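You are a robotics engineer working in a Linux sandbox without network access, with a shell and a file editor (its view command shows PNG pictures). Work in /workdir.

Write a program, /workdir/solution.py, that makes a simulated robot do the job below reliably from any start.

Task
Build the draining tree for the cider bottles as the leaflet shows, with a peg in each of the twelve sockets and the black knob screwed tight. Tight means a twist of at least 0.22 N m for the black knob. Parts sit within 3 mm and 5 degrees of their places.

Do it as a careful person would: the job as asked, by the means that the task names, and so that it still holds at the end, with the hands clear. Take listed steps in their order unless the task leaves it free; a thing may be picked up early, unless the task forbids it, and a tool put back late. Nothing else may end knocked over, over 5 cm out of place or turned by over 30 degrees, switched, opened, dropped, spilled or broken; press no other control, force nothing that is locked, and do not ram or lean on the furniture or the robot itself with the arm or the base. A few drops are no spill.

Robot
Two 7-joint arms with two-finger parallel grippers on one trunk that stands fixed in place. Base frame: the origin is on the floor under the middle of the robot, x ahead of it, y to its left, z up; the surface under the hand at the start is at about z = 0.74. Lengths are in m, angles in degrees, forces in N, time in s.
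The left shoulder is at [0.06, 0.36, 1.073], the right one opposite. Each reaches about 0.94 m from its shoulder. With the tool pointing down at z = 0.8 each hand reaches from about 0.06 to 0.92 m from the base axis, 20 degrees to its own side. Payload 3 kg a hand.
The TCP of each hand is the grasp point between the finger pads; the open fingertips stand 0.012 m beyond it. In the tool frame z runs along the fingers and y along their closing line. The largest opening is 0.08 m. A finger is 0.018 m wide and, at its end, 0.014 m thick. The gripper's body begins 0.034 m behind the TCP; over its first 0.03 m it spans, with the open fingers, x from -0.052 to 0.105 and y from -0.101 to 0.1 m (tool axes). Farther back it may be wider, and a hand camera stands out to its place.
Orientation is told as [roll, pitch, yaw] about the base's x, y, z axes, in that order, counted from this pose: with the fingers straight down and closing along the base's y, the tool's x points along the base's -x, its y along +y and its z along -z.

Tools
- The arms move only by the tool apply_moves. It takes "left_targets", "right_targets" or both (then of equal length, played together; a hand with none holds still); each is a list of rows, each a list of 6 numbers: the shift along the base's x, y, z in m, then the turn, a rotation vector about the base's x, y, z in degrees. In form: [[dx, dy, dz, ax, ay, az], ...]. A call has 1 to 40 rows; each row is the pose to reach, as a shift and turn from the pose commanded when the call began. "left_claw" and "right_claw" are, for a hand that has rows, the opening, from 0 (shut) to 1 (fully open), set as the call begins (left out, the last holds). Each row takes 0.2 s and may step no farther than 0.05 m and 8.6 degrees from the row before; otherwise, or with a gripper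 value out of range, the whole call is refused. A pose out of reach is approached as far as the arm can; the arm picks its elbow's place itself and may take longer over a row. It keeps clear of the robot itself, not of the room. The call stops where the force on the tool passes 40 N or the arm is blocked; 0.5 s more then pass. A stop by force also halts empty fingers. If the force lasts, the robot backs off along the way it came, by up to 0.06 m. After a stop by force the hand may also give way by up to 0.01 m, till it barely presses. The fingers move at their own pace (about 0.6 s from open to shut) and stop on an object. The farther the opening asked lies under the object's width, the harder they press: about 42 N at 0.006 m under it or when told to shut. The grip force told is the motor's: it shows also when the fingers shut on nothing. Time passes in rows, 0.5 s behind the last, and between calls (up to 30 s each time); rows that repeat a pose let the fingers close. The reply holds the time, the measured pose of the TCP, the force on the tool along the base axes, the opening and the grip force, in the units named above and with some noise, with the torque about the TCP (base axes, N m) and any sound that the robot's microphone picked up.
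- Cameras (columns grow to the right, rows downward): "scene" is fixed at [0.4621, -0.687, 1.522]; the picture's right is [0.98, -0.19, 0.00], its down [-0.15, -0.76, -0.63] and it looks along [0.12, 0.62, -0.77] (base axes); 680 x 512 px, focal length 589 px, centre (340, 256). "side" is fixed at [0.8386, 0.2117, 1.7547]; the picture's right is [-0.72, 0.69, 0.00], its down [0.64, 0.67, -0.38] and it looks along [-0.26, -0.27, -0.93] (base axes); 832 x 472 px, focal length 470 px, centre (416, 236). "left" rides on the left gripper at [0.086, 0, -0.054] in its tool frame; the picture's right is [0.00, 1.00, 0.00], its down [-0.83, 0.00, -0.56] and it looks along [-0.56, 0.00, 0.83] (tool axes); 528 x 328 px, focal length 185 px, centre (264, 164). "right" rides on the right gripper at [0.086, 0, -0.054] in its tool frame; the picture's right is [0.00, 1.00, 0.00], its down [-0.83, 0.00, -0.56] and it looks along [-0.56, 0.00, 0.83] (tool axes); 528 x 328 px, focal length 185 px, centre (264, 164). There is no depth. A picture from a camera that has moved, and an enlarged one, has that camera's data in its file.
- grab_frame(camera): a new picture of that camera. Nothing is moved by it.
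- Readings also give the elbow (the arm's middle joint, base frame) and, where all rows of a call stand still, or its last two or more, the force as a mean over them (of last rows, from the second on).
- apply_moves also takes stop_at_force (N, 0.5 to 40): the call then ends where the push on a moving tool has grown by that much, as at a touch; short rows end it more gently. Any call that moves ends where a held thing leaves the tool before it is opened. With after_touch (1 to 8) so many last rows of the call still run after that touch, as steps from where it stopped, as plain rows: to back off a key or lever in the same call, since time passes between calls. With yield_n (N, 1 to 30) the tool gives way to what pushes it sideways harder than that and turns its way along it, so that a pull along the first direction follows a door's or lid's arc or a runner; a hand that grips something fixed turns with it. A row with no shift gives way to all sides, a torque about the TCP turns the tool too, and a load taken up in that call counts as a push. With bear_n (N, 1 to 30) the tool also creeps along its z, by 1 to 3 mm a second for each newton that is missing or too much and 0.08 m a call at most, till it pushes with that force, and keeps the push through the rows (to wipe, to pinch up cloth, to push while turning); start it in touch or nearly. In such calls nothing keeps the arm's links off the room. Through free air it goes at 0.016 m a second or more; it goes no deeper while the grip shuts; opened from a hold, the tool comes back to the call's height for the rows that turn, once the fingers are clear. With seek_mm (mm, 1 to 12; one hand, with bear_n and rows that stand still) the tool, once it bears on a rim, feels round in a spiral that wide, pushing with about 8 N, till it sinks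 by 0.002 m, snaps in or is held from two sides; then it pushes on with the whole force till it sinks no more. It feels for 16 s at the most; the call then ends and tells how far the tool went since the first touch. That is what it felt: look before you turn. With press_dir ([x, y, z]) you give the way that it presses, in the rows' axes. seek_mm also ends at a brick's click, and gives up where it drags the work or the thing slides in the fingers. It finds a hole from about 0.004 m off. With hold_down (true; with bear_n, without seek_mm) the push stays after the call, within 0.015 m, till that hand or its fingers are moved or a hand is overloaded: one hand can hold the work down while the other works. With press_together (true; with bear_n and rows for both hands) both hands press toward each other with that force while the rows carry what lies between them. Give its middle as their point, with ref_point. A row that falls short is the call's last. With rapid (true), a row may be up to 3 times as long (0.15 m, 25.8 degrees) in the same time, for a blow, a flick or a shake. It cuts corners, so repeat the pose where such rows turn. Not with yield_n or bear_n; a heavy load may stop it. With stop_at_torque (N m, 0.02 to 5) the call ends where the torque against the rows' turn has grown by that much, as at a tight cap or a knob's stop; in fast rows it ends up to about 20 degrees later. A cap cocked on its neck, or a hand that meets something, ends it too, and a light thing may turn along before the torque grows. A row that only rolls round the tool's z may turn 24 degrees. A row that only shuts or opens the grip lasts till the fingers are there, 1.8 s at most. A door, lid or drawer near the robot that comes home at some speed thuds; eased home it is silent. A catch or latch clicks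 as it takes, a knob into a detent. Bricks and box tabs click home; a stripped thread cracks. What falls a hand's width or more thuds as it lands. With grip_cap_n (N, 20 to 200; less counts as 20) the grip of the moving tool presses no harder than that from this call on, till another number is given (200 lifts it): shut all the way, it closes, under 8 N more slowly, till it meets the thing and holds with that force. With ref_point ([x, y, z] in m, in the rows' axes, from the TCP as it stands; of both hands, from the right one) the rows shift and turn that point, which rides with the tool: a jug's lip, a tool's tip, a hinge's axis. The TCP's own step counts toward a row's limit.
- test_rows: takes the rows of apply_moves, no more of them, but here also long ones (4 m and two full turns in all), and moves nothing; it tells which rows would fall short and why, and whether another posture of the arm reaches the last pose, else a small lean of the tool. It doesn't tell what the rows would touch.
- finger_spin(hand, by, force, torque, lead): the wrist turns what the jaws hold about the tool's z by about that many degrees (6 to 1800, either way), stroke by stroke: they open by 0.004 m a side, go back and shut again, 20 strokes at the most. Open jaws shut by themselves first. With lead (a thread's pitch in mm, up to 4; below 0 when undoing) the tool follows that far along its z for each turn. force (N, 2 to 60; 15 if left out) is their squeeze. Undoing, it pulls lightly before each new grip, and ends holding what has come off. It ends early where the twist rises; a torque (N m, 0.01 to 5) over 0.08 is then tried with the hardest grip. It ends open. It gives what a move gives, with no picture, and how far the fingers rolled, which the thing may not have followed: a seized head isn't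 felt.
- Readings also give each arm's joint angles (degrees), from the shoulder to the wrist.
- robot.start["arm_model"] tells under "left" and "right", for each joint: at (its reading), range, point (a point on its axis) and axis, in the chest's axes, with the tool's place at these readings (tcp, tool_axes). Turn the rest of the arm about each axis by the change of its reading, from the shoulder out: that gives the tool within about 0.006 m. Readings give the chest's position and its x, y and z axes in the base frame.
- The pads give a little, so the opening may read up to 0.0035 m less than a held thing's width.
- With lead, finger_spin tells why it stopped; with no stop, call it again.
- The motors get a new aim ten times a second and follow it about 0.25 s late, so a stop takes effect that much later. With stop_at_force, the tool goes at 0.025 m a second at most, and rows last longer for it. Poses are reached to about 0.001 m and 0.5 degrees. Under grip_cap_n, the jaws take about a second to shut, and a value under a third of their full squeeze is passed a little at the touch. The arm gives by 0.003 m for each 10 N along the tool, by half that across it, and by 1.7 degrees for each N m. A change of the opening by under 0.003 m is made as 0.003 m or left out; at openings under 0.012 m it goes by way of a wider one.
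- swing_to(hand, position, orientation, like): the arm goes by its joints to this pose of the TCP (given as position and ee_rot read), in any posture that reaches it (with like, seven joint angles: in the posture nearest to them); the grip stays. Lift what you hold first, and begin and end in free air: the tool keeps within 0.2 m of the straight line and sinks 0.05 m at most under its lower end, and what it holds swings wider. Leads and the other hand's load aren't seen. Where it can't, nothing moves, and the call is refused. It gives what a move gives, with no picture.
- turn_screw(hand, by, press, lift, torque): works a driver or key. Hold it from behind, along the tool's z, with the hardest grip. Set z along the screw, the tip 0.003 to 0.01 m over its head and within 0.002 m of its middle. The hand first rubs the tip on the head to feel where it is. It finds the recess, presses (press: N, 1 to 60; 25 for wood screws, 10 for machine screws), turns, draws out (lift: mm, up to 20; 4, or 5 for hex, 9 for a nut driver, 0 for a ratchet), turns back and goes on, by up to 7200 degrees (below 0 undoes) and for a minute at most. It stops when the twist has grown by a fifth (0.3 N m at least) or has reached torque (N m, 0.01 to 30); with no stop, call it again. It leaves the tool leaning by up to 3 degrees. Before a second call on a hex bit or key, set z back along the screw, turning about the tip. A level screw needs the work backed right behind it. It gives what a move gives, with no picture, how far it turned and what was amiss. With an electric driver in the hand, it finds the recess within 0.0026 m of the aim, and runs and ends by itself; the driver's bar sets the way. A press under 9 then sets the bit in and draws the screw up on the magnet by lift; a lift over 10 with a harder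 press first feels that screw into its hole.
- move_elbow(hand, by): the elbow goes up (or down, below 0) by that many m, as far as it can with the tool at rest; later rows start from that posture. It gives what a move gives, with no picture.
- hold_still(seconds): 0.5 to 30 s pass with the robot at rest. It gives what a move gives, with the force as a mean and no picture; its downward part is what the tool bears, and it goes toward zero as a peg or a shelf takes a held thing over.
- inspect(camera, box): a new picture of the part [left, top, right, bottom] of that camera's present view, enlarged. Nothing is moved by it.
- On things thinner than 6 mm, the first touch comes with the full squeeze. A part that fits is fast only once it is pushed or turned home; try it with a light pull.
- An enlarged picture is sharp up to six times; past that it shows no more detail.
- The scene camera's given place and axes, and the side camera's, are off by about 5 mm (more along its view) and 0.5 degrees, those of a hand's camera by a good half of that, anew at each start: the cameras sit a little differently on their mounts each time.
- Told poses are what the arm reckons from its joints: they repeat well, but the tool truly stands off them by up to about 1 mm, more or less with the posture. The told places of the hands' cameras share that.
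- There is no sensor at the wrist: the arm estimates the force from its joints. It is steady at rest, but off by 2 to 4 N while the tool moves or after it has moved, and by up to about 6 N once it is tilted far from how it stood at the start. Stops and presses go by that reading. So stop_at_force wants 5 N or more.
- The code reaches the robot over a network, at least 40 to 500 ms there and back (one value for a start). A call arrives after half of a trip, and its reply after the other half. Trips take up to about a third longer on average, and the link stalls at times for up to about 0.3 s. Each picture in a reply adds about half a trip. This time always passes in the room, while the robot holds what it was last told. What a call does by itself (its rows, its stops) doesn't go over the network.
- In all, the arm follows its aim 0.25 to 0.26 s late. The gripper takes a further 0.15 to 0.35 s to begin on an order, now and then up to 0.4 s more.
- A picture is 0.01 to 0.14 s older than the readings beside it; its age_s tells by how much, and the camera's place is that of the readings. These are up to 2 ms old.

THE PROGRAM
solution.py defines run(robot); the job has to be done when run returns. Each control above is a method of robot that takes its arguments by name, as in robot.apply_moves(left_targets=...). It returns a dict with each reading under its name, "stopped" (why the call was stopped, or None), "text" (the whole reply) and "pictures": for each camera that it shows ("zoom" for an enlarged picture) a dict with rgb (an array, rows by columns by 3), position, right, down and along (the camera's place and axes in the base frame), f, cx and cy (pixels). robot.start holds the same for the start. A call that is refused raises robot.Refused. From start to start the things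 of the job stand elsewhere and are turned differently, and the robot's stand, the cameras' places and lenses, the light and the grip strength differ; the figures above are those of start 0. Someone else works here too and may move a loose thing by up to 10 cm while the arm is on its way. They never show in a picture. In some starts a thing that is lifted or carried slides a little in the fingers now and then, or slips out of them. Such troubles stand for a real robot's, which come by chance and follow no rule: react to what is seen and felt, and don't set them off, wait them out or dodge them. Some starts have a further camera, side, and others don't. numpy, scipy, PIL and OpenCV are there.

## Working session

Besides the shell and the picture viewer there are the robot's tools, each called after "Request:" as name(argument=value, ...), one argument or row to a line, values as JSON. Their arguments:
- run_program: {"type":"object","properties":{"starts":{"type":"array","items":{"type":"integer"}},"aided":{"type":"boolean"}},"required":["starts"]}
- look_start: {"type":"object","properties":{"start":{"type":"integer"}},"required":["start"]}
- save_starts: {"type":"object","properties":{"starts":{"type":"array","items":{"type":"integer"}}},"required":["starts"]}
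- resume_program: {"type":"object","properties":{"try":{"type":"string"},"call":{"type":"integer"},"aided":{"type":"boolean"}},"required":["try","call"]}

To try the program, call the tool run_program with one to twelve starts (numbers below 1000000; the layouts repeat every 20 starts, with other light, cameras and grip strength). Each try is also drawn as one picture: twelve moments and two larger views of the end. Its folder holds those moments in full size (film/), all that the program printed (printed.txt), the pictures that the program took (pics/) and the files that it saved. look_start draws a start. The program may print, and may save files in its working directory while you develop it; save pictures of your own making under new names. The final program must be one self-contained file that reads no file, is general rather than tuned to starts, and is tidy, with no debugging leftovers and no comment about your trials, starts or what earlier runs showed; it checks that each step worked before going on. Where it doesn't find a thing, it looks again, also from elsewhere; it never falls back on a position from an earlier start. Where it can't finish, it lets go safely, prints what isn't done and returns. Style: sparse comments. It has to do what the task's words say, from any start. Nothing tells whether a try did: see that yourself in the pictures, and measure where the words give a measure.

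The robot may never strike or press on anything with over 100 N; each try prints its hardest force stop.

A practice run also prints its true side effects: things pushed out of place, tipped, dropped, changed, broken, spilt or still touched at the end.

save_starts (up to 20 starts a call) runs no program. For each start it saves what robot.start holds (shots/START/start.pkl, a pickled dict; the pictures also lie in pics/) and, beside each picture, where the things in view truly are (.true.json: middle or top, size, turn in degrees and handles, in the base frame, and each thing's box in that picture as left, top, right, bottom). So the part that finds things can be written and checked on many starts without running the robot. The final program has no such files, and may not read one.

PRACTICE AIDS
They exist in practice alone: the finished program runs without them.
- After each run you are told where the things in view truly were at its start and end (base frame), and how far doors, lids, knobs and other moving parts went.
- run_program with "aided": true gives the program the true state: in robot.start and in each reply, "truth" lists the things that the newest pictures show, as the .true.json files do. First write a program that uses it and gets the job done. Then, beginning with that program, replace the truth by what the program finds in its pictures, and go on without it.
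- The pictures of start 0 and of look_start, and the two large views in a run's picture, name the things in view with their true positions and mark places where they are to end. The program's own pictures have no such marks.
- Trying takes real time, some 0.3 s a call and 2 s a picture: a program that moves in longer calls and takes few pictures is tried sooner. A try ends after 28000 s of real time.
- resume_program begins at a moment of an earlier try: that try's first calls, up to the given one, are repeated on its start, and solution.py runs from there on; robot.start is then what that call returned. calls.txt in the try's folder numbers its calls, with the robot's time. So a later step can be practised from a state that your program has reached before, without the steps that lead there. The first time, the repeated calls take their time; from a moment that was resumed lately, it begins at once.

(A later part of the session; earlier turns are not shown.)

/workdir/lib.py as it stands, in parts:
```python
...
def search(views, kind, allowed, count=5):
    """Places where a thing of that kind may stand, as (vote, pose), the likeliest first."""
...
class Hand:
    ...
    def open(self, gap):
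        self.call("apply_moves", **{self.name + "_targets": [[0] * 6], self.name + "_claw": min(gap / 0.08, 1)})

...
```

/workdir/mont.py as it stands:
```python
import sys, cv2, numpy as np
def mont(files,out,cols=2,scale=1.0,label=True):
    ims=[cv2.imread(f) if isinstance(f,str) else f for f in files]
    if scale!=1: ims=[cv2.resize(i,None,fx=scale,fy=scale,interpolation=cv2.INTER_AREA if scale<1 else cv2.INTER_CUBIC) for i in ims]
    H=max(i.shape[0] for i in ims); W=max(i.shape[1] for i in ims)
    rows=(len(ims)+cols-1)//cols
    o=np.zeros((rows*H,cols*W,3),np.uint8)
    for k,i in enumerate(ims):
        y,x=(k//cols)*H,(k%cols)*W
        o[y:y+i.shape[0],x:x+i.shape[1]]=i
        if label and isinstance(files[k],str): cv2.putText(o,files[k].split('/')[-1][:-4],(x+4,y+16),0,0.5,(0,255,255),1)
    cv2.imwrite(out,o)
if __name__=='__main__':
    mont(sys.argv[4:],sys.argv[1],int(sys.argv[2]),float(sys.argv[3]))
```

Request:
run_program(
  starts=[0,1,2,3,5,6,8,9,13,15],
  aided=true,
)

```text
start 0: the program ran to its end; ended at 886 s after 453 calls; force stops 0; side effects: none; picture: runs/036_start0/film.png
truly, at the start (base frame, m): enamel drip dish middle [0.602, -0.02, 0.856], turned -72.0 degrees; six-socket hub middle [0.75, 0.197, 0.773], turned 104.0 degrees; tree peg middle [0.598, 0.29, 0.799], turned -111.0 degrees; tree peg middle [0.581, 0.245, 0.799], turned -111.0 degrees; tree peg middle [0.564, 0.2, 0.799], turned -111.0 degrees; tree peg middle [0.643, 0.273, 0.799], turned -111.0 degrees; tree peg middle [0.626, 0.228, 0.799], turned -111.0 degrees; tree peg middle [0.608, 0.183, 0.799], turned -111.0 degrees; six-socket hub middle [0.782, -0.366, 0.773], turned 152.0 degrees; tree peg middle [0.477, -0.2, 0.799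], turned -96.0 degrees; tree peg middle [0.472, -0.248, 0.799], turned -96.0 degrees; tree peg middle [0.466, -0.295, 0.799], turned -96.0 degrees; tree peg middle [0.525, -0.205, 0.799], turned -96.0 degrees; tree peg middle [0.519, -0.253, 0.799], turned -96.0 degrees; tree peg middle [0.514, -0.301, 0.799], turned -96.0 degrees; blue spacer middle [0.413, 0.372, 0.762], turned 160.0 degrees
truly, at the end (base frame, m): enamel drip dish middle [0.602, -0.02, 0.856], turned -72.0 degrees; six-socket hub middle [0.602, -0.019, 0.803], turned 90.0 degrees; tree peg middle [0.628, 0.025, 0.935], turned -77.0 degrees; tree peg middle [0.654, -0.02, 0.935], turned -113.0 degrees; tree peg middle [0.648, 0.007, 0.824], turned -44.0 degrees; tree peg middle [0.55, -0.02, 0.935], turned 160.0 degrees; tree peg middle [0.576, -0.065, 0.935], turned -114.0 degrees; tree peg middle [0.603, 0.033, 0.824], turned -93.0 degrees; six-socket hub middle [0.602, -0.02, 0.914], turned 180.0 degrees; tree peg middle [0.576, 0.025, 0.935], turned -109.0 degrees; tree peg middle [0.557, -0.046, 0.824], turned 72.0 degrees; tree peg middle [0.628, -0.066, 0.935], turned -96.0 degrees; tree peg middle [0.602, -0.072, 0.824], turned -157.0 degrees; tree peg middle [0.557, 0.007, 0.824], turned -66.0 degrees; tree peg middle [0.648, -0.046, 0.824], turned -120.0 degrees; blue spacer middle [0.602, -0.019, 0.858], turned 129.0 degrees
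the peg has slipped out of the fingers; trying again
the peg has missed its place; trying again

start 1: the program ran to its end; ended at 1242 s after 676 calls; force stops 0; side effects: none; picture: runs/036_start1/film.png
truly, at the start (base frame, m): enamel drip dish middle [0.5, 0.054, 0.856], turned -117.0 degrees; six-socket hub middle [0.703, 0.317, 0.773], turned -53.0 degrees; tree peg middle [0.532, 0.372, 0.799], turned -92.0 degrees; tree peg middle [0.531, 0.324, 0.799], turned -92.0 degrees; tree peg middle [0.529, 0.276, 0.799], turned -92.0 degrees; tree peg middle [0.58, 0.37, 0.799], turned -92.0 degrees; tree peg middle [0.579, 0.322, 0.799], turned -92.0 degrees; tree peg middle [0.577, 0.274, 0.799], turned -92.0 degrees; six-socket hub middle [0.662, -0.205, 0.773], turned -22.0 degrees; tree peg middle [0.487, -0.204, 0.799], turned -89.0 degrees; tree peg middle [0.487, -0.252, 0.799], turned -89.0 degrees; tree peg middle [0.488, -0.3, 0.799], turned -89.0 degrees; tree peg middle [0.535, -0.203, 0.799], turned -89.0 degrees; tree peg middle [0.535, -0.251, 0.799], turned -89.0 degrees; tree peg middle [0.536, -0.299, 0.799], turned -89.0 degrees; blue spacer middle [0.359, 0.238, 0.762], turned 32.0 degrees
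truly, at the end (base frame, m): enamel drip dish middle [0.5, 0.054, 0.856], turned -117.0 degrees; six-socket hub middle [0.5, 0.053, 0.803], turned -91.0 degrees; tree peg middle [0.532, 0.372, 0.799], turned -92.0 degrees; tree peg middle [0.546, 0.028, 0.824], turned -51.0 degrees; tree peg middle [0.454, 0.027, 0.824], turned 138.0 degrees; tree peg middle [0.501, 0.106, 0.824], turned -157.0 degrees; tree peg middle [0.579, 0.322, 0.799], turned -92.0 degrees; tree peg middle [0.577, 0.274, 0.799], turned -92.0 degrees; six-socket hub middle [0.535, 0.013, 0.836], turned 52.0 degrees; tree peg middle [0.487, -0.204, 0.799], turned -89.0 degrees; tree peg middle [0.487, -0.252, 0.799], turned -89.0 degrees; tree peg middle [0.488, -0.3, 0.799], turned -89.0 degrees; tree peg middle [0.497, 0.001, 0.824], turned -104.0 degrees; tree peg middle [0.546, 0.079, 0.824], turned -59.0 degrees; tree peg middle [0.454, 0.08, 0.825], turned -19.0 degrees; blue spacer middle [0.5, 0.053, 0.859], turned -4.0 degrees
the hub has slipped out of the fingers; trying again
Stopped: no hub could be put in. Not done: the upper hub, the washer, the knob, the upper pegs. 6 of the 12 pegs are in.

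start 2: the program ran to its end; ended at 1167 s after 583 calls; force stops 0; side effects: none; picture: runs/036_start2/film.png
truly, at the start (base frame, m): enamel drip dish middle [0.685, -0.008, 0.856], turned 98.0 degrees; six-socket hub middle [0.828, 0.21, 0.773], turned -9.0 degrees; tree peg middle [0.629, 0.326, 0.799], turned -64.0 degrees; tree peg middle [0.65, 0.283, 0.799], turned -64.0 degrees; tree peg middle [0.671, 0.24, 0.799], turned -64.0 degrees; tree peg middle [0.672, 0.347, 0.799], turned -64.0 degrees; tree peg middle [0.693, 0.304, 0.799], turned -64.0 degrees; tree peg middle [0.714, 0.261, 0.799], turned -64.0 degrees; six-socket hub middle [0.721, -0.198, 0.773], turned 98.0 degrees; tree peg middle [0.497, -0.197, 0.799], turned -112.0 degrees; tree peg middle [0.479, -0.241, 0.799], turned -112.0 degrees; tree peg middle [0.461, -0.286, 0.799], turned -112.0 degrees; tree peg middle [0.542, -0.215, 0.799], turned -112.0 degrees; tree peg middle [0.523, -0.259, 0.799], turned -112.0 degrees; tree peg middle [0.505, -0.304, 0.799], turned -112.0 degrees; blue spacer middle [0.641, 0.152, 0.762], turned -111.0 degrees
truly, at the end (base frame, m): enamel drip dish middle [0.685, -0.008, 0.856], turned 98.0 degrees; six-socket hub middle [0.685, -0.007, 0.914], turned -2.0 degrees; tree peg middle [0.685, 0.044, 0.824], turned 17.0 degrees; tree peg middle [0.66, 0.039, 0.935], turned 6.0 degrees; tree peg middle [0.658, -0.052, 0.935], turned -117.0 degrees; tree peg middle [0.738, -0.009, 0.935], turned -18.0 degrees; tree peg middle [0.713, 0.037, 0.935], turned -31.0 degrees; tree peg middle [0.639, -0.034, 0.824], turned -146.0 degrees; six-socket hub middle [0.685, -0.008, 0.803], turned 89.0 degrees; tree peg middle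 [0.731, 0.017, 0.824], turned -131.0 degrees; tree peg middle [0.633, -0.005, 0.935], turned -107.0 degrees; tree peg middle [0.71, -0.053, 0.935], turned -113.0 degrees; tree peg middle [0.639, 0.019, 0.824], turned -19.0 degrees; tree peg middle [0.684, -0.061, 0.824], turned -140.0 degrees; tree peg middle [0.73, -0.035, 0.824], turned 162.0 degrees; blue spacer middle [0.685, -0.008, 0.858], turned -107.0 degrees
the knob has slipped out of the fingers; trying again
the knob can't be brought to its place in this grip; trying again

start 3: the program ran to its end; ended at 848 s after 365 calls; force stops 0; side effects: none; picture: runs/036_start3/film.png
truly, at the start (base frame, m): enamel drip dish middle [0.562, 0.131, 0.856], turned -10.0 degrees; six-socket hub middle [0.542, 0.391, 0.773], turned 77.0 degrees; tree peg middle [0.304, 0.397, 0.799], turned -75.0 degrees; tree peg middle [0.316, 0.351, 0.799], turned -75.0 degrees; tree peg middle [0.329, 0.304, 0.799], turned -75.0 degrees; tree peg middle [0.351, 0.409, 0.799], turned -75.0 degrees; tree peg middle [0.363, 0.363, 0.799], turned -75.0 degrees; tree peg middle [0.375, 0.317, 0.799], turned -75.0 degrees; six-socket hub middle [0.543, -0.308, 0.773], turned -115.0 degrees; tree peg middle [0.406, -0.045, 0.799], turned -125.0 degrees; tree peg middle [0.378, -0.084, 0.799], turned -125.0 degrees; tree peg middle [0.35, -0.123, 0.799], turned -125.0 degrees; tree peg middle [0.445, -0.072, 0.799], turned -125.0 degrees; tree peg middle [0.417, -0.111, 0.799], turned -125.0 degrees; tree peg middle [0.389, -0.151, 0.799], turned -125.0 degrees; blue spacer middle [0.694, 0.308, 0.762], turned 50.0 degrees
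truly, at the end (base frame, m): enamel drip dish middle [0.562, 0.131, 0.856], turned -10.0 degrees; six-socket hub middle [0.563, 0.131, 0.803], turned 27.0 degrees; tree peg middle [0.51, 0.133, 0.935], turned -55.0 degrees; tree peg middle [0.534, 0.087, 0.935], turned -74.0 degrees; tree peg middle [0.538, 0.178, 0.935], turned -70.0 degrees; tree peg middle [0.586, 0.085, 0.935], turned -26.0 degrees; tree peg middle [0.591, 0.175, 0.935], turned -9.0 degrees; tree peg middle [0.519, 0.159, 0.824], turned 92.0 degrees; six-socket hub middle [0.562, 0.131, 0.914], turned -123.0 degrees; tree peg middle [0.565, 0.183, 0.824], turned -26.0 degrees; tree peg middle [0.516, 0.107, 0.824], turned 137.0 degrees; tree peg middle [0.614, 0.129, 0.935], turned -99.0 degrees; tree peg middle [0.607, 0.102, 0.824], turned -72.0 degrees; tree peg middle [0.61, 0.155, 0.824], turned -86.0 degrees; tree peg middle [0.561, 0.078, 0.824], turned -142.0 degrees; brass collar middle [0.562, 0.131, 0.952], turned -17.0 degrees
the peg has slipped out of the fingers; trying again

start 5: the program ran to its end; ended at 845 s after 375 calls; force stops 0; side effects: none; picture: runs/036_start5/film.png
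truly, at the start (base frame, m): enamel drip dish middle [0.456, 0.111, 0.856], turned -150.0 degrees; six-socket hub middle [0.706, 0.115, 0.773], turned -120.0 degrees; tree peg middle [0.452, 0.424, 0.799], turned -97.0 degrees; tree peg middle [0.446, 0.376, 0.799], turned -97.0 degrees; tree peg middle [0.44, 0.328, 0.799], turned -97.0 degrees; tree peg middle [0.499, 0.418, 0.799], turned -97.0 degrees; tree peg middle [0.494, 0.37, 0.799], turned -97.0 degrees; tree peg middle [0.488, 0.323, 0.799], turned -97.0 degrees; six-socket hub middle [0.604, -0.128, 0.773], turned 15.0 degrees; tree peg middle [0.415, -0.096, 0.799], turned -103.0 degrees; tree peg middle [0.405, -0.143, 0.799], turned -103.0 degrees; tree peg middle [0.394, -0.189, 0.799], turned -103.0 degrees; tree peg middle [0.462, -0.107, 0.799], turned -103.0 degrees; tree peg middle [0.451, -0.153, 0.799], turned -103.0 degrees; tree peg middle [0.441, -0.2, 0.799], turned -103.0 degrees; blue spacer middle [0.557, 0.305, 0.762], turned -151.0 degrees
truly, at the end (base frame, m): enamel drip dish middle [0.456, 0.111, 0.856], turned -150.0 degrees; six-socket hub middle [0.456, 0.111, 0.914], turned -122.0 degrees; tree peg middle [0.403, 0.112, 0.935], turned -114.0 degrees; tree peg middle [0.431, 0.157, 0.935], turned -80.0 degrees; tree peg middle [0.41, 0.088, 0.824], turned 76.0 degrees; tree peg middle [0.483, 0.155, 0.935], turned 49.0 degrees; tree peg middle [0.455, 0.059, 0.824], turned -166.0 degrees; tree peg middle [0.503, 0.135, 0.824], turned -133.0 degrees; six-socket hub middle [0.457, 0.111, 0.803], turned 27.0 degrees; tree peg middle [0.508, 0.109, 0.935], turned -131.0 degrees; tree peg middle [0.428, 0.066, 0.935], turned -102.0 degrees; tree peg middle [0.48, 0.064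, 0.935], turned -42.0 degrees; tree peg middle [0.501, 0.083, 0.824], turned -106.0 degrees; tree peg middle [0.412, 0.139, 0.824], turned 6.0 degrees; tree peg middle [0.459, 0.164, 0.824], turned -26.0 degrees; blue spacer middle [0.456, 0.111, 0.858], turned -167.0 degrees
the peg has slipped out of the fingers; trying again

start 6: the program ran to its end; ended at 787 s after 392 calls; force stops 0; side effects: none; picture: runs/036_start6/film.png
truly, at the start (base frame, m): enamel drip dish middle [0.401, 0.078, 0.856], turned -91.0 degrees; six-socket hub middle [0.55, 0.385, 0.773], turned 43.0 degrees; tree peg middle [0.393, 0.433, 0.799], turned -101.0 degrees; tree peg middle [0.384, 0.386, 0.799], turned -101.0 degrees; tree peg middle [0.374, 0.338, 0.799], turned -101.0 degrees; tree peg middle [0.44, 0.423, 0.799], turned -101.0 degrees; tree peg middle [0.431, 0.376, 0.799], turned -101.0 degrees; tree peg middle [0.421, 0.329, 0.799], turned -101.0 degrees; six-socket hub middle [0.608, -0.001, 0.773], turned -71.0 degrees; tree peg middle [0.358, -0.095, 0.799], turned -93.0 degrees; tree peg middle [0.356, -0.143, 0.799], turned -93.0 degrees; tree peg middle [0.353, -0.191, 0.799], turned -93.0 degrees; tree peg middle [0.406, -0.097, 0.799], turned -93.0 degrees; tree peg middle [0.404, -0.145, 0.799], turned -93.0 degrees; tree peg middle [0.401, -0.193, 0.799], turned -93.0 degrees; blue spacer middle [0.374, 0.233, 0.762], turned -134.0 degrees
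truly, at the end (base frame, m): enamel drip dish middle [0.401, 0.078, 0.856], turned -91.0 degrees; six-socket hub middle [0.401, 0.078, 0.914], turned -3.0 degrees; tree peg middle [0.373, 0.034, 0.935], turned -163.0 degrees; tree peg middle [0.349, 0.08, 0.935], turned -140.0 degrees; tree peg middle [0.377, 0.125, 0.935], turned -98.0 degrees; tree peg middle [0.425, 0.031, 0.935], turned -167.0 degrees; tree peg middle [0.354, 0.055, 0.824], turned -16.0 degrees; tree peg middle [0.449, 0.101, 0.824], turned -161.0 degrees; six-socket hub middle [0.401, 0.078, 0.803], turned -34.0 degrees; tree peg middle [0.397, 0.026, 0.824], turned -101.0 degrees; tree peg middle [0.454, 0.075, 0.935], turned -9.0 degrees; tree peg middle [0.429, 0.122, 0.935], turned -140.0 degrees; tree peg middle [0.445, 0.048, 0.824], turned -142.0 degrees; tree peg middle [0.405, 0.13, 0.824], turned -143.0 degrees; tree peg middle [0.358, 0.107, 0.824], turned -147.0 degrees; blue spacer middle [0.401, 0.078, 0.858], turned 177.0 degrees
the washer has slipped out of the fingers; trying again
the peg has slipped out of the fingers; trying again

start 8: the program ran to its end; ended at 917 s after 493 calls; force stops 0; side effects: none; picture: runs/036_start8/film.png
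truly, at the start (base frame, m): enamel drip dish middle [0.54, 0.088, 0.856], turned -96.0 degrees; six-socket hub middle [0.735, 0.121, 0.773], turned -39.0 degrees; tree peg middle [0.42, 0.402, 0.799], turned -57.0 degrees; tree peg middle [0.447, 0.362, 0.799], turned -57.0 degrees; tree peg middle [0.473, 0.322, 0.799], turned -57.0 degrees; tree peg middle [0.461, 0.428, 0.799], turned -57.0 degrees; tree peg middle [0.487, 0.388, 0.799], turned -57.0 degrees; tree peg middle [0.513, 0.348, 0.799], turned -57.0 degrees; six-socket hub middle [0.662, -0.162, 0.773], turned 65.0 degrees; tree peg middle [0.466, -0.115, 0.799], turned -58.0 degrees; tree peg middle [0.492, -0.155, 0.799], turned -58.0 degrees; tree peg middle [0.517, -0.196, 0.799], turned -58.0 degrees; tree peg middle [0.507, -0.089, 0.799], turned -58.0 degrees; tree peg middle [0.533, -0.13, 0.799], turned -58.0 degrees; tree peg middle [0.558, -0.171, 0.799], turned -58.0 degrees; blue spacer middle [0.591, 0.297, 0.762], turned 45.0 degrees
truly, at the end (base frame, m): enamel drip dish middle [0.54, 0.088, 0.856], turned -96.0 degrees; six-socket hub middle [0.541, 0.088, 0.803], turned -91.0 degrees; tree peg middle [0.422, 0.403, 0.799], turned -56.0 degrees; tree peg middle [0.495, 0.062, 0.824], turned -121.0 degrees; tree peg middle [0.587, 0.113, 0.824], turned -37.0 degrees; tree peg middle [0.542, 0.14, 0.824], turned 23.0 degrees; tree peg middle [0.518, -0.196, 0.799], turned -65.0 degrees; tree peg middle [0.559, -0.171, 0.799], turned -17.0 degrees; six-socket hub middle [0.54, 0.088, 0.914], turned 121.0 degrees; tree peg middle [0.54, 0.035, 0.824], turned -91.0 degrees; tree peg middle [0.496, 0.114, 0.824], turned -28.0 degrees; tree peg middle [0.488, 0.39, 0.799], turned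 -41.0 degrees; tree peg middle [0.586, 0.061, 0.824], turned -29.0 degrees; tree peg middle [0.533, -0.131, 0.799], turned -68.0 degrees; tree peg middle [0.515, 0.349, 0.799], turned -40.0 degrees; blue spacer middle [0.541, 0.088, 0.858], turned 31.0 degrees
the washer has slipped out of the fingers; trying again
no hand can take a washer; trying again
no hand can take a washer; trying again
Stopped: no washer could be put in. Not done: the washer, the knob, the upper pegs. 6 of the 12 pegs are in.

start 9: the program ran to its end; ended at 1216 s after 709 calls; force stops 0; side effects: none; picture: runs/036_start9/film.png
truly, at the start (base frame, m): enamel drip dish middle [0.469, 0.108, 0.856], turned -3.0 degrees; six-socket hub middle [0.718, 0.279, 0.773], turned 106.0 degrees; tree peg middle [0.448, 0.369, 0.799], turned -62.0 degrees; tree peg middle [0.47, 0.327, 0.799], turned -62.0 degrees; tree peg middle [0.493, 0.285, 0.799], turned -62.0 degrees; tree peg middle [0.49, 0.392, 0.799], turned -62.0 degrees; tree peg middle [0.513, 0.349, 0.799], turned -62.0 degrees; tree peg middle [0.535, 0.307, 0.799], turned -62.0 degrees; six-socket hub middle [0.703, 0.132, 0.773], turned -69.0 degrees; tree peg middle [0.435, -0.076, 0.799], turned -72.0 degrees; tree peg middle [0.45, -0.122, 0.799], turned -72.0 degrees; tree peg middle [0.465, -0.167, 0.799], turned -72.0 degrees; tree peg middle [0.48, -0.061, 0.799], turned -72.0 degrees; tree peg middle [0.495, -0.107, 0.799], turned -72.0 degrees; tree peg middle [0.511, -0.152, 0.799], turned -72.0 degrees; blue spacer middle [0.555, 0.495, 0.762], turned 1.0 degrees
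truly, at the end (base frame, m): enamel drip dish middle [0.469, 0.108, 0.856], turned -3.0 degrees; six-socket hub middle [0.47, 0.108, 0.803], turned 88.0 degrees; tree peg middle [0.448, 0.369, 0.799], turned -62.0 degrees; tree peg middle [0.47, 0.327, 0.799], turned -62.0 degrees; tree peg middle [0.493, 0.284, 0.799], turned -62.0 degrees; tree peg middle [0.514, 0.079, 0.824], turned -44.0 degrees; tree peg middle [0.423, 0.083, 0.824], turned -109.0 degrees; tree peg middle [0.468, 0.055, 0.824], turned -141.0 degrees; six-socket hub middle [0.703, 0.132, 0.773], turned -69.0 degrees; tree peg middle [0.435, -0.076, 0.799], turned -72.0 degrees; tree peg middle [0.45, -0.122, 0.799], turned -72.0 degrees; tree peg middle [0.471, 0.16, 0.824], turned -4.0 degrees; tree peg middle [0.48, -0.061, 0.799], turned -72.0 degrees; tree peg middle [0.425, 0.135, 0.824], turned 36.0 degrees; tree peg middle [0.516, 0.132, 0.824], turned -15.0 degrees; blue spacer middle [0.445, 0.102, 0.819], turned -8.0 degrees
the spacer has slipped out of the fingers; trying again
Stopped: no spacer could be put in. Not done: the spacer, the upper hub, the washer, the knob, the upper pegs. 6 of the 12 pegs are in.

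start 13: the program ran to its end; ended at 867 s after 385 calls; force stops 0; side effects: none; picture: runs/036_start13/film.png
truly, at the start (base frame, m): enamel drip dish middle [0.49, 0.119, 0.856], turned -84.0 degrees; six-socket hub middle [0.601, 0.361, 0.773], turned -170.0 degrees; tree peg middle [0.416, 0.472, 0.799], turned -59.0 degrees; tree peg middle [0.441, 0.431, 0.799], turned -59.0 degrees; tree peg middle [0.466, 0.39, 0.799], turned -59.0 degrees; tree peg middle [0.458, 0.497, 0.799], turned -59.0 degrees; tree peg middle [0.482, 0.456, 0.799], turned -59.0 degrees; tree peg middle [0.507, 0.414, 0.799], turned -59.0 degrees; six-socket hub middle [0.329, -0.066, 0.773], turned 179.0 degrees; tree peg middle [0.433, -0.077, 0.799], turned -99.0 degrees; tree peg middle [0.426, -0.125, 0.799], turned -99.0 degrees; tree peg middle [0.419, -0.172, 0.799], turned -99.0 degrees; tree peg middle [0.481, -0.085, 0.799], turned -99.0 degrees; tree peg middle [0.473, -0.132, 0.799], turned -99.0 degrees; tree peg middle [0.466, -0.18, 0.799], turned -99.0 degrees; blue spacer middle [0.619, 0.453, 0.762], turned -31.0 degrees
truly, at the end (base frame, m): enamel drip dish middle [0.49, 0.119, 0.856], turned -84.0 degrees; six-socket hub middle [0.491, 0.119, 0.803], turned -150.0 degrees; tree peg middle [0.438, 0.12, 0.935], turned -88.0 degrees; tree peg middle [0.463, 0.165, 0.935], turned -1.0 degrees; tree peg middle [0.516, 0.165, 0.935], turned -18.0 degrees; tree peg middle [0.542, 0.12, 0.935], turned -77.0 degrees; tree peg middle [0.491, 0.171, 0.824], turned 1.0 degrees; tree peg middle [0.536, 0.093, 0.824], turned -26.0 degrees; six-socket hub middle [0.49, 0.12, 0.914], turned -180.0 degrees; tree peg middle [0.464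, 0.074, 0.935], turned -157.0 degrees; tree peg middle [0.445, 0.145, 0.824], turned -26.0 degrees; tree peg middle [0.517, 0.075, 0.935], turned -55.0 degrees; tree peg middle [0.445, 0.093, 0.824], turned 168.0 degrees; tree peg middle [0.491, 0.066, 0.824], turned -110.0 degrees; tree peg middle [0.536, 0.145, 0.824], turned -58.0 degrees; blue spacer middle [0.491, 0.119, 0.858], turned -92.0 degrees
the peg has slipped out of the fingers; trying again

start 15: the program ran to its end; ended at 1094 s after 565 calls; force stops 0; side effects: none; picture: runs/036_start15/film.png
truly, at the start (base frame, m): enamel drip dish middle [0.527, 0.006, 0.856], turned 39.0 degrees; six-socket hub middle [0.605, 0.236, 0.773], turned 69.0 degrees; tree peg middle [0.452, 0.347, 0.799], turned -102.0 degrees; tree peg middle [0.442, 0.3, 0.799], turned -102.0 degrees; tree peg middle [0.432, 0.254, 0.799], turned -102.0 degrees; tree peg middle [0.499, 0.337, 0.799], turned -102.0 degrees; tree peg middle [0.489, 0.29, 0.799], turned -102.0 degrees; tree peg middle [0.479, 0.243, 0.799], turned -102.0 degrees; six-socket hub middle [0.573, -0.46, 0.773], turned 152.0 degrees; tree peg middle [0.46, -0.262, 0.799], turned -69.0 degrees; tree peg middle [0.477, -0.307, 0.799], turned -69.0 degrees; tree peg middle [0.494, -0.351, 0.799], turned -69.0 degrees; tree peg middle [0.505, -0.245, 0.799], turned -69.0 degrees; tree peg middle [0.522, -0.289, 0.799], turned -69.0 degrees; tree peg middle [0.539, -0.334, 0.799], turned -69.0 degrees; blue spacer middle [0.651, 0.366, 0.762], turned -78.0 degrees
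truly, at the end (base frame, m): enamel drip dish middle [0.564, 0.064, 0.856], turned 40.0 degrees; six-socket hub middle [0.564, 0.065, 0.914], turned 62.0 degrees; tree peg middle [0.536, 0.109, 0.935], turned -122.0 degrees; tree peg middle [0.591, 0.02, 0.935], turned 177.0 degrees; tree peg middle [0.511, 0.063, 0.935], turned -39.0 degrees; tree peg middle [0.609, 0.091, 0.824], turned -72.0 degrees; tree peg middle [0.563, 0.117, 0.824], turned -22.0 degrees; tree peg middle [0.519, 0.037, 0.824], turned -60.0 degrees; six-socket hub middle [0.564, 0.064, 0.803], turned -89.0 degrees; tree peg middle [0.589, 0.111, 0.935], turned -7.0 degrees; tree peg middle [0.616, 0.066, 0.935], turned -78.0 degrees; tree peg middle [0.61, 0.038, 0.824], turned -137.0 degrees; tree peg middle [0.565, 0.012, 0.824], turned -86.0 degrees; tree peg middle [0.539, 0.019, 0.935], turned -23.0 degrees; tree peg middle [0.518, 0.09, 0.824], turned -27.0 degrees; blue spacer middle [0.564, 0.064, 0.858], turned -89.0 degrees
the hub can't be brought to its place in this grip; trying again
the hub has slipped out of the fingers; trying again
the hub has missed its place; trying again
the knob has slipped out of the fingers; trying again
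```

```bash
cd /workdir; for d in runs/036_*; do echo "== $d"; grep -hE 'DROP|\] recover|plan ASKEW|TROUBLE|to block|set_down|MOVED|CRASH|blocked|swing_to stopped' $d/log.txt | cut -c1-135 | head -16; done
```

```text
== runs/036_start0
[659|319] DROP peg over the dish at [ 568.5 -117.9 1007.8]
[664|321] advance: TROUBLE the peg has slipped out of the fingers
[711|361] recover peg found L72 at[600.4 -47.1 775.9] cpu 12.5
[711|361] plan ASKEW peg to hub right cost 13.90 tilt 60 lean 48 h 100 w 10 at[577.6 -94.2 759. ] q[ 12.  16.   5. 138. 106.  34.  34.]
[747|377] advance: TROUBLE the peg has missed its place
[775|391] set_down  cpu 4.2
[795|404] recover peg found L90 at[455.2 262.  744.9] truth[ 1.2 -1.  -0.1] cpu 4.7
[795|404] plan ASKEW peg to hub right cost 4.29 tilt 90 lean 0 h 88 w 10 at[424.5 216.4 745. ] q[54. 39.  4. 89. -3. 52.  3.] cpu 7.3
== runs/036_start1
[286|188] DROP hub over the dish at [ 507.4   14.9 1052.9]
[291|190] advance: TROUBLE the hub has slipped out of the fingers
[583|342] recover hub LOST L0 at[ 507.3   14.9 1029.8] cpu 92.8
[891|499] recover hub LOST L0 at[ 507.3   14.9 1029.8] cpu 99.1
[1236|674] recover hub LOST L0 at[ 507.3   14.9 1029.8] cpu 100.6
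[1236|674] install: TROUBLE no hub could be put in
== runs/036_start13
[717|315] DROP peg over the dish at [ 422.2  196.8 1007.3]
[722|317] advance: TROUBLE the peg has slipped out of the fingers
[748|331] recover peg found L106 at[391.9 143.6 767.5] truth[-0.1 -0.4  0.5] cpu 6.6
[748|331] plan ASKEW peg to hub right cost 3.80 tilt 60 lean 14 h 88 w 10 at[339.2 140.3 783.1] q[ 53.  18.   9. 126. -28.  31.  81.] c
== runs/036_start15
[52|39] bring: TROUBLE the hub can't be brought to its place in this grip
[52|39] bring: TROUBLE the hub can't be brought to its place in this grip
[68|47] set_down  cpu 0.7
[86|62] recover hub found L60 at[778.5 362.4 778.2] truth[-0.5  0.4  1.2] dyaw 2.1 cpu 8.8
[86|62] plan ASKEW hub to dish left cost 2.90 tilt 75 lean 15 h 58 w 26 at[804.4 374.5 761.6] q[-0. 47. -1. 72.  7. 75. 21.] cpu 3.3
[108|71] pick: TROUBLE the hub has slipped out of the fingers
[125|86] recover hub found L0 at[789.1 368.6 773. ] truth[ 0.1 -0.4  0. ] dyaw -0.1 cpu 8.8
[170|104] advance: TROUBLE the hub has missed its place
[181|113] set_down  cpu 0.9
[540|331] DROP knob over the dish at [ 533.5   37.2 1019.3]
[544|333] advance: TROUBLE the knob has slipped out of the fingers
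[574|352] recover knob found L71 at[330.8  96.3 757.6] cpu 6.2
[574|352] plan ASKEW knob to table0 left cost 3.89 tilt 45 lean 26 h 25 w 39 at[339.   82.5 752. ] q[  64.   -6.   -8.  161.  103.    0
[629|384] recover knob found L180 at[644.4 261.4 757. ] cpu 5.3
[629|384] plan ASKEW knob to table105 left cost 5.47 tilt 135 lean 45 h 16 w 39 at[644.4 261.4 774. ] q[-3. 35.  1. 98. 37. 77. 40.] cp
[686|415] recover knob found L69 at[ 588.1 -151.4  757.4] cpu 6.7
== runs/036_start2
[408|237] DROP knob over the dish at [ 668.9  -42.9 1018.2]
[413|239] advance: TROUBLE the knob has slipped out of the fingers
[437|254] recover knob found L69 at[655.1 -46.7 765.1] cpu 6.5
[437|254] plan peg to block right cost 1.47 tilt 0 lean 35 h 88 w 10 at[667.2 -16.7 779.6] q[ 35.  23.  -1. 133.  21. -11.  16.] cpu 1.
[473|271] plan ASKEW knob to - right cost 3.96 tilt 50 lean 25 h 22 w 39 at[659.2 -31.4 758.9] q[ 24.  23.   5. 127.  30.   6. -40.] cp
[522|296] set_down  cpu 7.2
[599|354] bring: TROUBLE the knob can't be brought to its place in this grip
[622|367] set_down  cpu 2.6
[656|386] recover knob found L90 at[496.4 -81.1 759.4] cpu 6.2
[656|386] plan ASKEW knob to table70 right cost 5.48 tilt 90 lean 0 h 26 w 39 at[484.6 -93.3 759.3] q[ 30.  13.   3. 132.  -1.  35. -13
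[722|417] recover knob found L69 at[500.  109.4 757.4] cpu 6.9
[722|417] plan ASKEW knob to table0 left cost 7.07 tilt 45 lean 24 h 25 w 39 at[488.9  98.1 751.2] q[  18.   14.    5.  129.   28.   50
== runs/036_start3
[264|149] DROP peg over the dish at [485.  198.5 898. ]
[270|151] advance: TROUBLE the peg has slipped out of the fingers
[294|164] recover peg found L112 at[446.1 178.2 764.6] truth[-0.9 -0.8  1.6] cpu 6.2
[294|164] plan ASKEW peg to hub left cost 4.38 tilt 60 lean 8 h 100 w 10 at[492.  156.3 785.4] q[ 23.   7.   2. 139.  -0.  42.   0.] cp
== runs/036_start5
[644|265] DROP peg over the dish at [ 492.3  207.2 1006.5]
[649|267] advance: TROUBLE the peg has slipped out of the fingers
[667|279] recover peg found L90 at[524.9 278.1 744.9] truth[ 0.9  0.1 -0.1] cpu 4.9
[667|279] plan ASKEW peg to hub left cost 5.62 tilt 75 lean 15 h 55 w 10 at[513.5 224.3 745. ] q[  8.   6.   4. 141. -27.  36. -67.] cp
== runs/036_start6
[314|198] pick: TROUBLE the washer has slipped out of the fingers
[337|213] recover washer found L0 at[ 586.2 -148.9  745. ] cpu 6.7
[605|285] DROP peg over the dish at [ 473.1  151.7 1007.6]
[609|287] advance: TROUBLE the peg has slipped out of the fingers
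[622|297] recover peg found L90 at[510.  202.2 744.9] truth[ 0.  -0.8 -0.1] cpu 4.1
[622|297] plan ASKEW peg to hub left cost 3.52 tilt 75 lean 15 h 88 w 10 at[489.6 151.1 745. ] q[  10.    8.    3.  139.   24.   38. -1
== runs/036_start8
[391|217] DROP washer over the dish at [ 550.9   50.5 1009.9]
[396|219] advance: TROUBLE the washer has slipped out of the fingers
[425|236] recover washer found L90 at[576.5  64.8 764.8] cpu 4.7
[425|236] plan peg to block left cost 1.43 tilt 0 lean 35 h 88 w 10 at[557.5  77.6 779.6] q[  28.   57.    3.   54.   -3.  104. -150.] 
[464|253] plan peg to block left cost 1.25 tilt 0 lean 35 h 88 w 10 at[556.3  97.  779.6] q[  12.   39.    4.   88.   20.   81. -116.] 
[501|270] plan peg to block left cost 1.52 tilt 0 lean 35 h 88 w 10 at[538.7  67.3 779.6] q[  41.   36.    6.   93.  -29.   79. -184.] 
[542|288] plan peg to block left cost 1.73 tilt 0 lean 35 h 88 w 10 at[523.6  81.3 779.6] q[ 39.   9.   5. 139. -64.  38. -85.] cpu 0.7
[580|306] plan peg to block left cost 1.80 tilt 0 lean 35 h 88 w 10 at[542.  107.6 779.6] q[  8.  12.   4. 134.  54.  43. -96.] cpu 0.6
[620|324] advance: TROUBLE no hand can take a washer
[657|342] recover washer found L90 at[575.7  63.8 764.8] cpu 4.7
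[657|342] advance: TROUBLE no hand can take a washer
[752|404] recover washer LOST L90 at[575.7  63.8 764.8] cpu 7.8
[752|404] install: TROUBLE no washer could be put in
== runs/036_start9
[268|175] DROP spacer over the dish at [ 433.8  126.4 1035. ]
[272|177] advance: TROUBLE the spacer has slipped out of the fingers
[607|358] recover spacer LOST L0 at[ 435.1  126.4 1019.3] cpu 48.0
[909|532] recover spacer LOST L0 at[ 435.1  126.4 1019.3] cpu 45.5
[1209|706] recover spacer LOST L0 at[ 435.1  126.4 1019.3] cpu 42.3
[1209|706] install: TROUBLE no spacer could be put in
```

```bash
cd /workdir && sed -n '/survey/,/^\[2[4-9][0-9]|/p' runs/036_start15/log.txt | cut -c1-190 | head -70
```

```text
[10|20] survey (array([ 0.3, -0.6]), array([1. , 0.6])) leaflet[710. -92.] dish[530.1   5.7] rod[530.1   5.7] boss[530.1   5.7] block[ 499.5 -297.1] block[467.3 294.9] hub[ 572.8 -458.7] hub
[30|25]   fit#11 measure_rod rod share 0.57 d[0.4 1.3 0.3] r[-0.   0.1  0. ] at[530.5   7.  740.3] L0
[30|25] plan hub to dish left cost 5.31 tilt 55 lean 55 h 58 w 26 at[606.4 235.7 740. ] q[  -5.   36.    5.   99.   39.   86. -144.] cpu 2.4
[42|32]   fit#12 settle hub share 0.93 d[-0.6 -1.   0. ] r[ 0.   0.  -0.1] at[603.  234.7 740. ] L0 truth[-2.  -1.4 -0. ] dyaw -0.2
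[46|34]   grip gap 0.0258
[52|38]   fit#13 measure_hold hub share 0.83 d[6.8 6.5 0.5] r[ 5.9 -6.  -0.1] at[533.3  16.5 997.6] L9 truth[-1.  -0.2  0.2] dyaw 1.5
[52|38] SLID hub [ 0.   0.1 -1.1] [0.  8.4 0.1] n134 0.48 0.33 0.26 0.33 0.29 0.33 0.27 0.30 0.27
[52|38]   fit#14 measure_rod rod share 0.22 d[-0.2  0.1  0.1] r[ 0.  0. -0.] at[530.8   7.2 740.1] L0
[52|39] bring: TROUBLE the hub can't be brought to its place in this grip
[52|39] bring: TROUBLE the hub can't be brought to its place in this grip
[60|42]   fit#15 measure_hold hub share 0.85 d[ 0.1 -0.3 -0.1] r[-0.  -0.1 -0.1] at[804.  374.8 802.5] L65 truth[-0.8 -1.2 -0.4] dyaw 22.2
[60|42] bring last 0 q[  -0.   43.    1.   91.   -2.   45. -147.] gap 0.0255 cpu 0.6
[62|45]   left apply_moves stopped in row 10 (left hand): the force on the tool changed by as much as   p[760.7 349.9 792.7] gap 0.0255
[66|45] feed left -3.5 F[-0.2, 0.4, -0.3] cpu 0.0
[68|47] set_down  cpu 0.7
[74|52]   fit#16 measure_rod rod share 0.40 d[-0.5  1.   0.2] r[0.1 0.1 0. ] at[530.4   8.1 740.2] L0
[78|58]   fit#17 settle block share 0.88 d[-0.2  0.4 -0. ] r[ 0.  -0.  -0.1] at[ 501.3 -298.2  740. ] L0
[78|58]   fit#18 settle block share 0.93 d[-0.2 -0.2 -0. ] r[0. 0. 0.] at[466.  294.6 740. ] L0
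[78|58]   search hub 1 cpu 1.9 0.61[785 365 773]L180 0.59[779 367 776]L66 0.55[785 365 776]L66 0.53[788 365 773]L0
[78|58]   fit#19 panorama hub share 0.61 d[-0.  0.  0.] r[ 0.  0. -0.] at[785. 365. 806.] L180 truth[ 6.  3. -4.] dyaw -20.0
[86|62]   search hub 2 cpu 5.1 0.64[779 362 776]L66 0.64[778 365 776]L66 0.51[784 359 770]L125 0.50[785 359 770]L125
[86|62]   fit#20 examine hub share 0.70 d[ 0.9 -4.   1. ] r[-6.8 -3.6 -6.9] at[804.4 374.5 760.8] L60 truth[-0.5  0.4  0.4] dyaw 2.1
[86|62] recover hub found L60 at[778.5 362.4 778.2] truth[-0.5  0.4  1.2] dyaw 2.1 cpu 8.8
[86|62] plan ASKEW hub to dish left cost 2.90 tilt 75 lean 15 h 58 w 26 at[804.4 374.5 761.6] q[-0. 47. -1. 72.  7. 75. 21.] cpu 3.3
[100|67]   fit#21 locate hub share 0.95 d[ 1.2 -0.6 -2.3] r[-1.   0.5 -1.2] at[805.4 375.2 759.3] L60 truth[ 0.9  0.4 -1.2] dyaw 0.8
[104|69]   grip gap 0.0255
[105|70]   left apply_moves stopped in row 4 (left hand): the held thing left the tool; the commanded p  p[762.1 353.2 866.2] gap 0.0
[108|71] pick: TROUBLE the hub has slipped out of the fingers
[114|76]   fit#22 measure_rod rod share 0.49 d[-1.3 -0.8 -0.1] r[ 0.1  0.2 -0. ] at[529.4   7.  739.9] L0
[117|82]   fit#23 settle block share 0.86 d[-1.   0.8 -0. ] r[ 0.  -0.1  0. ] at[ 503.1 -298.6  740. ] L0
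[117|82]   fit#24 settle block share 0.99 d[-0.1 -0.2  0. ] r[-0. -0. -0.] at[467.7 294.5 740. ] L0
[117|82]   search hub 1 cpu 1.6 0.75[791 369 773]L0 0.67[797 371 773]L0 0.58[800 366 770]L125 0.55[800 371 770]L125
[117|82]   fit#25 panorama hub share 0.75 d[0. 0. 0.] r[ 0.  0. -0.] at[791. 369. 740.] L0 truth[2. 0. 0.] dyaw -3.0
[125|86]   search hub 2 cpu 5.6 0.90[790 368 773]L0 0.45[787 365 780]L25 0.44[787 368 773]L180 0.43[793 375 773]L0
[125|86]   fit#26 examine hub share 0.90 d[-0.2  1.   0.5] r[-0.1  0.1  2.9] at[789.1 368.6 740.5] L0 truth[ 0.1 -0.4  0.5] dyaw -0.1
[125|86] recover hub found L0 at[789.1 368.6 773. ] truth[ 0.1 -0.4  0. ] dyaw -0.1 cpu 8.8
[125|86] plan hub to dish right cost 5.23 tilt 55 lean 55 h 58 w 26 at[ 572.8 -458.7  740. ] q[ -19.   11.    0.  141.  106.   41. -146.] cpu 2.0
[144|93]   fit#27 settle hub share 0.69 d[ 1.7 -0.4  0. ] r[ 0.  -0.   1.6] at[ 576.  -458.3  740. ] L0 truth[ 3.   1.7 -0. ] dyaw -0.6
[148|95]   grip gap 0.0255
[155|99]   fit#28 measure_hold hub share 0.72 d[-0.2 -0.1  1.5] r[-0.1 -0.5  0. ] at[531.2   5.6 998. ] L1 truth[0.2 2.3 2. ] dyaw -0.0
[155|99]   fit#29 measure_rod rod share 0.24 d[-0.3 -0.  -0.1] r[-0.  0. -0.] at[530.    6.6 739.9] L0
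[155|100] bring last 0 q[  16.    3.   13.  127.   75.   48. -115.] gap 0.0255 cpu 0.6
[168|103] feed left -11.2 F[1.7, -0.2, -0.3] cpu 0.0
[170|104] advance: TROUBLE the hub has missed its place
[174|107]   fit#30 measure_hold hub share 0.98 d[-2.1 -0.2  0.2] r[-0.1  0.8  0.1] at[ 670.2 -402.5  778.8] L1 truth[1.1 0.9 1.8] dyaw 0.1
[174|107] bring last 0 q[ -22.   42.    6.   99.   51.   71. -139.] gap 0.0255 cpu 0.6
[176|110]   right apply_moves stopped in row 9 (right hand): the force on the tool changed by as much as   p[ 670.2 -402.3  797.4] gap 0.0255
[179|110] feed left -1.1 F[2.5, 0.4, -0.8] cpu 0.0
[181|113]   fit#31 seated hub share 0.94 d[ 0.2 -0.1  2. ] r[-0.2  0.  -3. ] at[ 670.7 -399.1  742. ] L0 truth[0.5 1.  2. ] dyaw 0.1
[181|113] set_down  cpu 0.9
[188|118]   fit#32 measure_rod rod share 0.32 d[-1.4 -0.3 -0.3] r[-0.1  0.   0. ] at[528.9   6.4 739.7] L0
[199|124]   fit#33 settle dish share 1.00 d[-0.8 -0.8 -0. ] r[-0. -0. -0.] at[565.   63.2 740. ] L0 truth[ 1.  -0.7 -0. ]
[199|124] find dish cpu 0.4
[207|128]   fit#34 measure_rod rod share 0.99 d[-2.5  0.7 -0.2] r[-0.1  0.1  0. ] at[562.5  63.9 739.8] L0 truth[-1.2  0.1 -0.2]
[207|128] plan hub to dish right cost 5.85 tilt 55 lean 55 h 58 w 26 at[ 670.6 -399.2  740. ] q[ -21.   30.    5.  110.   63.   63. -135.] cpu 2.8
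[219|135]   fit#35 settle hub share 0.68 d[ 2.2 -0.8  0. ] r[-0.  -0.  -0.3] at[ 671.4 -397.1  740. ] L0 truth[ 1.4  2.9 -0. ] dyaw -0.1
[223|137]   grip gap 0.0255
[229|141]   fit#36 measure_hold hub share 0.86 d[-1.3  0.2  1.9] r[-0.2 -0.5  0. ] at[564.1  63.  998.9] L1 truth[-0.8  0.6  1.9] dyaw 0.0
[229|141] SLID hub [-0.5 -0.1 -2.6] [ 0.  -0.5 -0.1] n9 0.86 0.24 0.17 0.14 0.20 0.20 0.19 0.26 0.20
[229|141]   fit#37 measure_rod rod share 0.80 d[ 0.5  0.5 -0.4] r[-0.  0.  0.] at[563.5  64.7 739.6] L0 truth[-0.5  0.7 -0.4]
[229|141] bring last 0 q[  18.   31.   11.   85.   46.   87. -120.] gap 0.0255 cpu 0.6
[232|144]   right apply_moves stopped in row 34 (right hand): the force on the tool changed by as much as  p[564.8  63.4 827.1] gap 0.0255
[241|144] feed left 1.9 F[1.4, -1.2, 0.1] cpu 0.0
```

```bash
cd /workdir && python3 mont.py v/a.png 1 0.9 runs/036_start15/fit011.jpg runs/036_start15/fit014.jpg runs/036_start15/fit034.jpg; python3 - <<'E'
import re,glob,numpy as np,collections
A=[];B=[]
for f in sorted(glob.glob('runs/02[5-9]_*/log.txt')+glob.glob('runs/03*/log.txt')):
    L=open(f).read().split('\n')
    for i,l in enumerate(L):
        m=re.search(r'fit#(\d+) measure_rod rod share (\S+)',l)
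        if m:
            two=not any('measure_hold' in x for x in L[max(0,i-2):i])
            (A if two else B).append((float(m.group(2)),f[5:-8],int(m.group(1))))
for X in (A,B):
    X.sort(); print(len(X),np.percentile([x[0] for x in X],[5,10,25,50,75])); print(X[:22])
E
```

```text
158 [0.87   0.91   0.94   0.95   0.9675]
[(0.19, '030_start59', 11), (0.32, '036_start15', 32), (0.34, '026_start52', 11), (0.37, '027_start14', 11), (0.4, '036_start15', 16), (0.49, '036_start15', 22), (0.57, '036_start15', 11), (0.87, '027_start18', 66), (0.87, '036_start6', 64), (0.88, '025_start3', 72), (0.9, '025_start5', 11), (0.9, '027_start14', 77), (0.9, '035_start67', 11), (0.91, '027_start1', 48), (0.91, '027_start13', 58), (0.91, '027_start18', 67), (0.91, '030_start62', 57), (0.91, '030_start63', 11), (0.91, '036_start1', 11), (0.91, '036_start8', 68), (0.92, '025_start10', 11), (0.92, '025_start2', 66)]
306 [0.5    0.6    0.7025 0.8    0.87  ]
[(0.0, '025_start12', 20), (0.0, '025_start12', 22), (0.0, '025_start12', 80), (0.0, '025_start3', 21), (0.0, '027_start4', 20), (0.0, '027_start4', 67), (0.22, '036_start15', 14), (0.24, '036_start15', 29), (0.43, '026_start44', 56), (0.44, '030_start59', 72), (0.45, '030_start68', 14), (0.47, '035_start70', 60), (0.47, '036_start15', 92), (0.49, '030_start57', 65), (0.5, '027_start3', 20), (0.5, '030_start59', 79), (0.5, '035_start76', 60), (0.5, '036_start3', 78), (0.51, '035_start74', 65), (0.53, '026_start48', 63), (0.53, '027_start19', 60), (0.53, '036_start15', 83)]
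```

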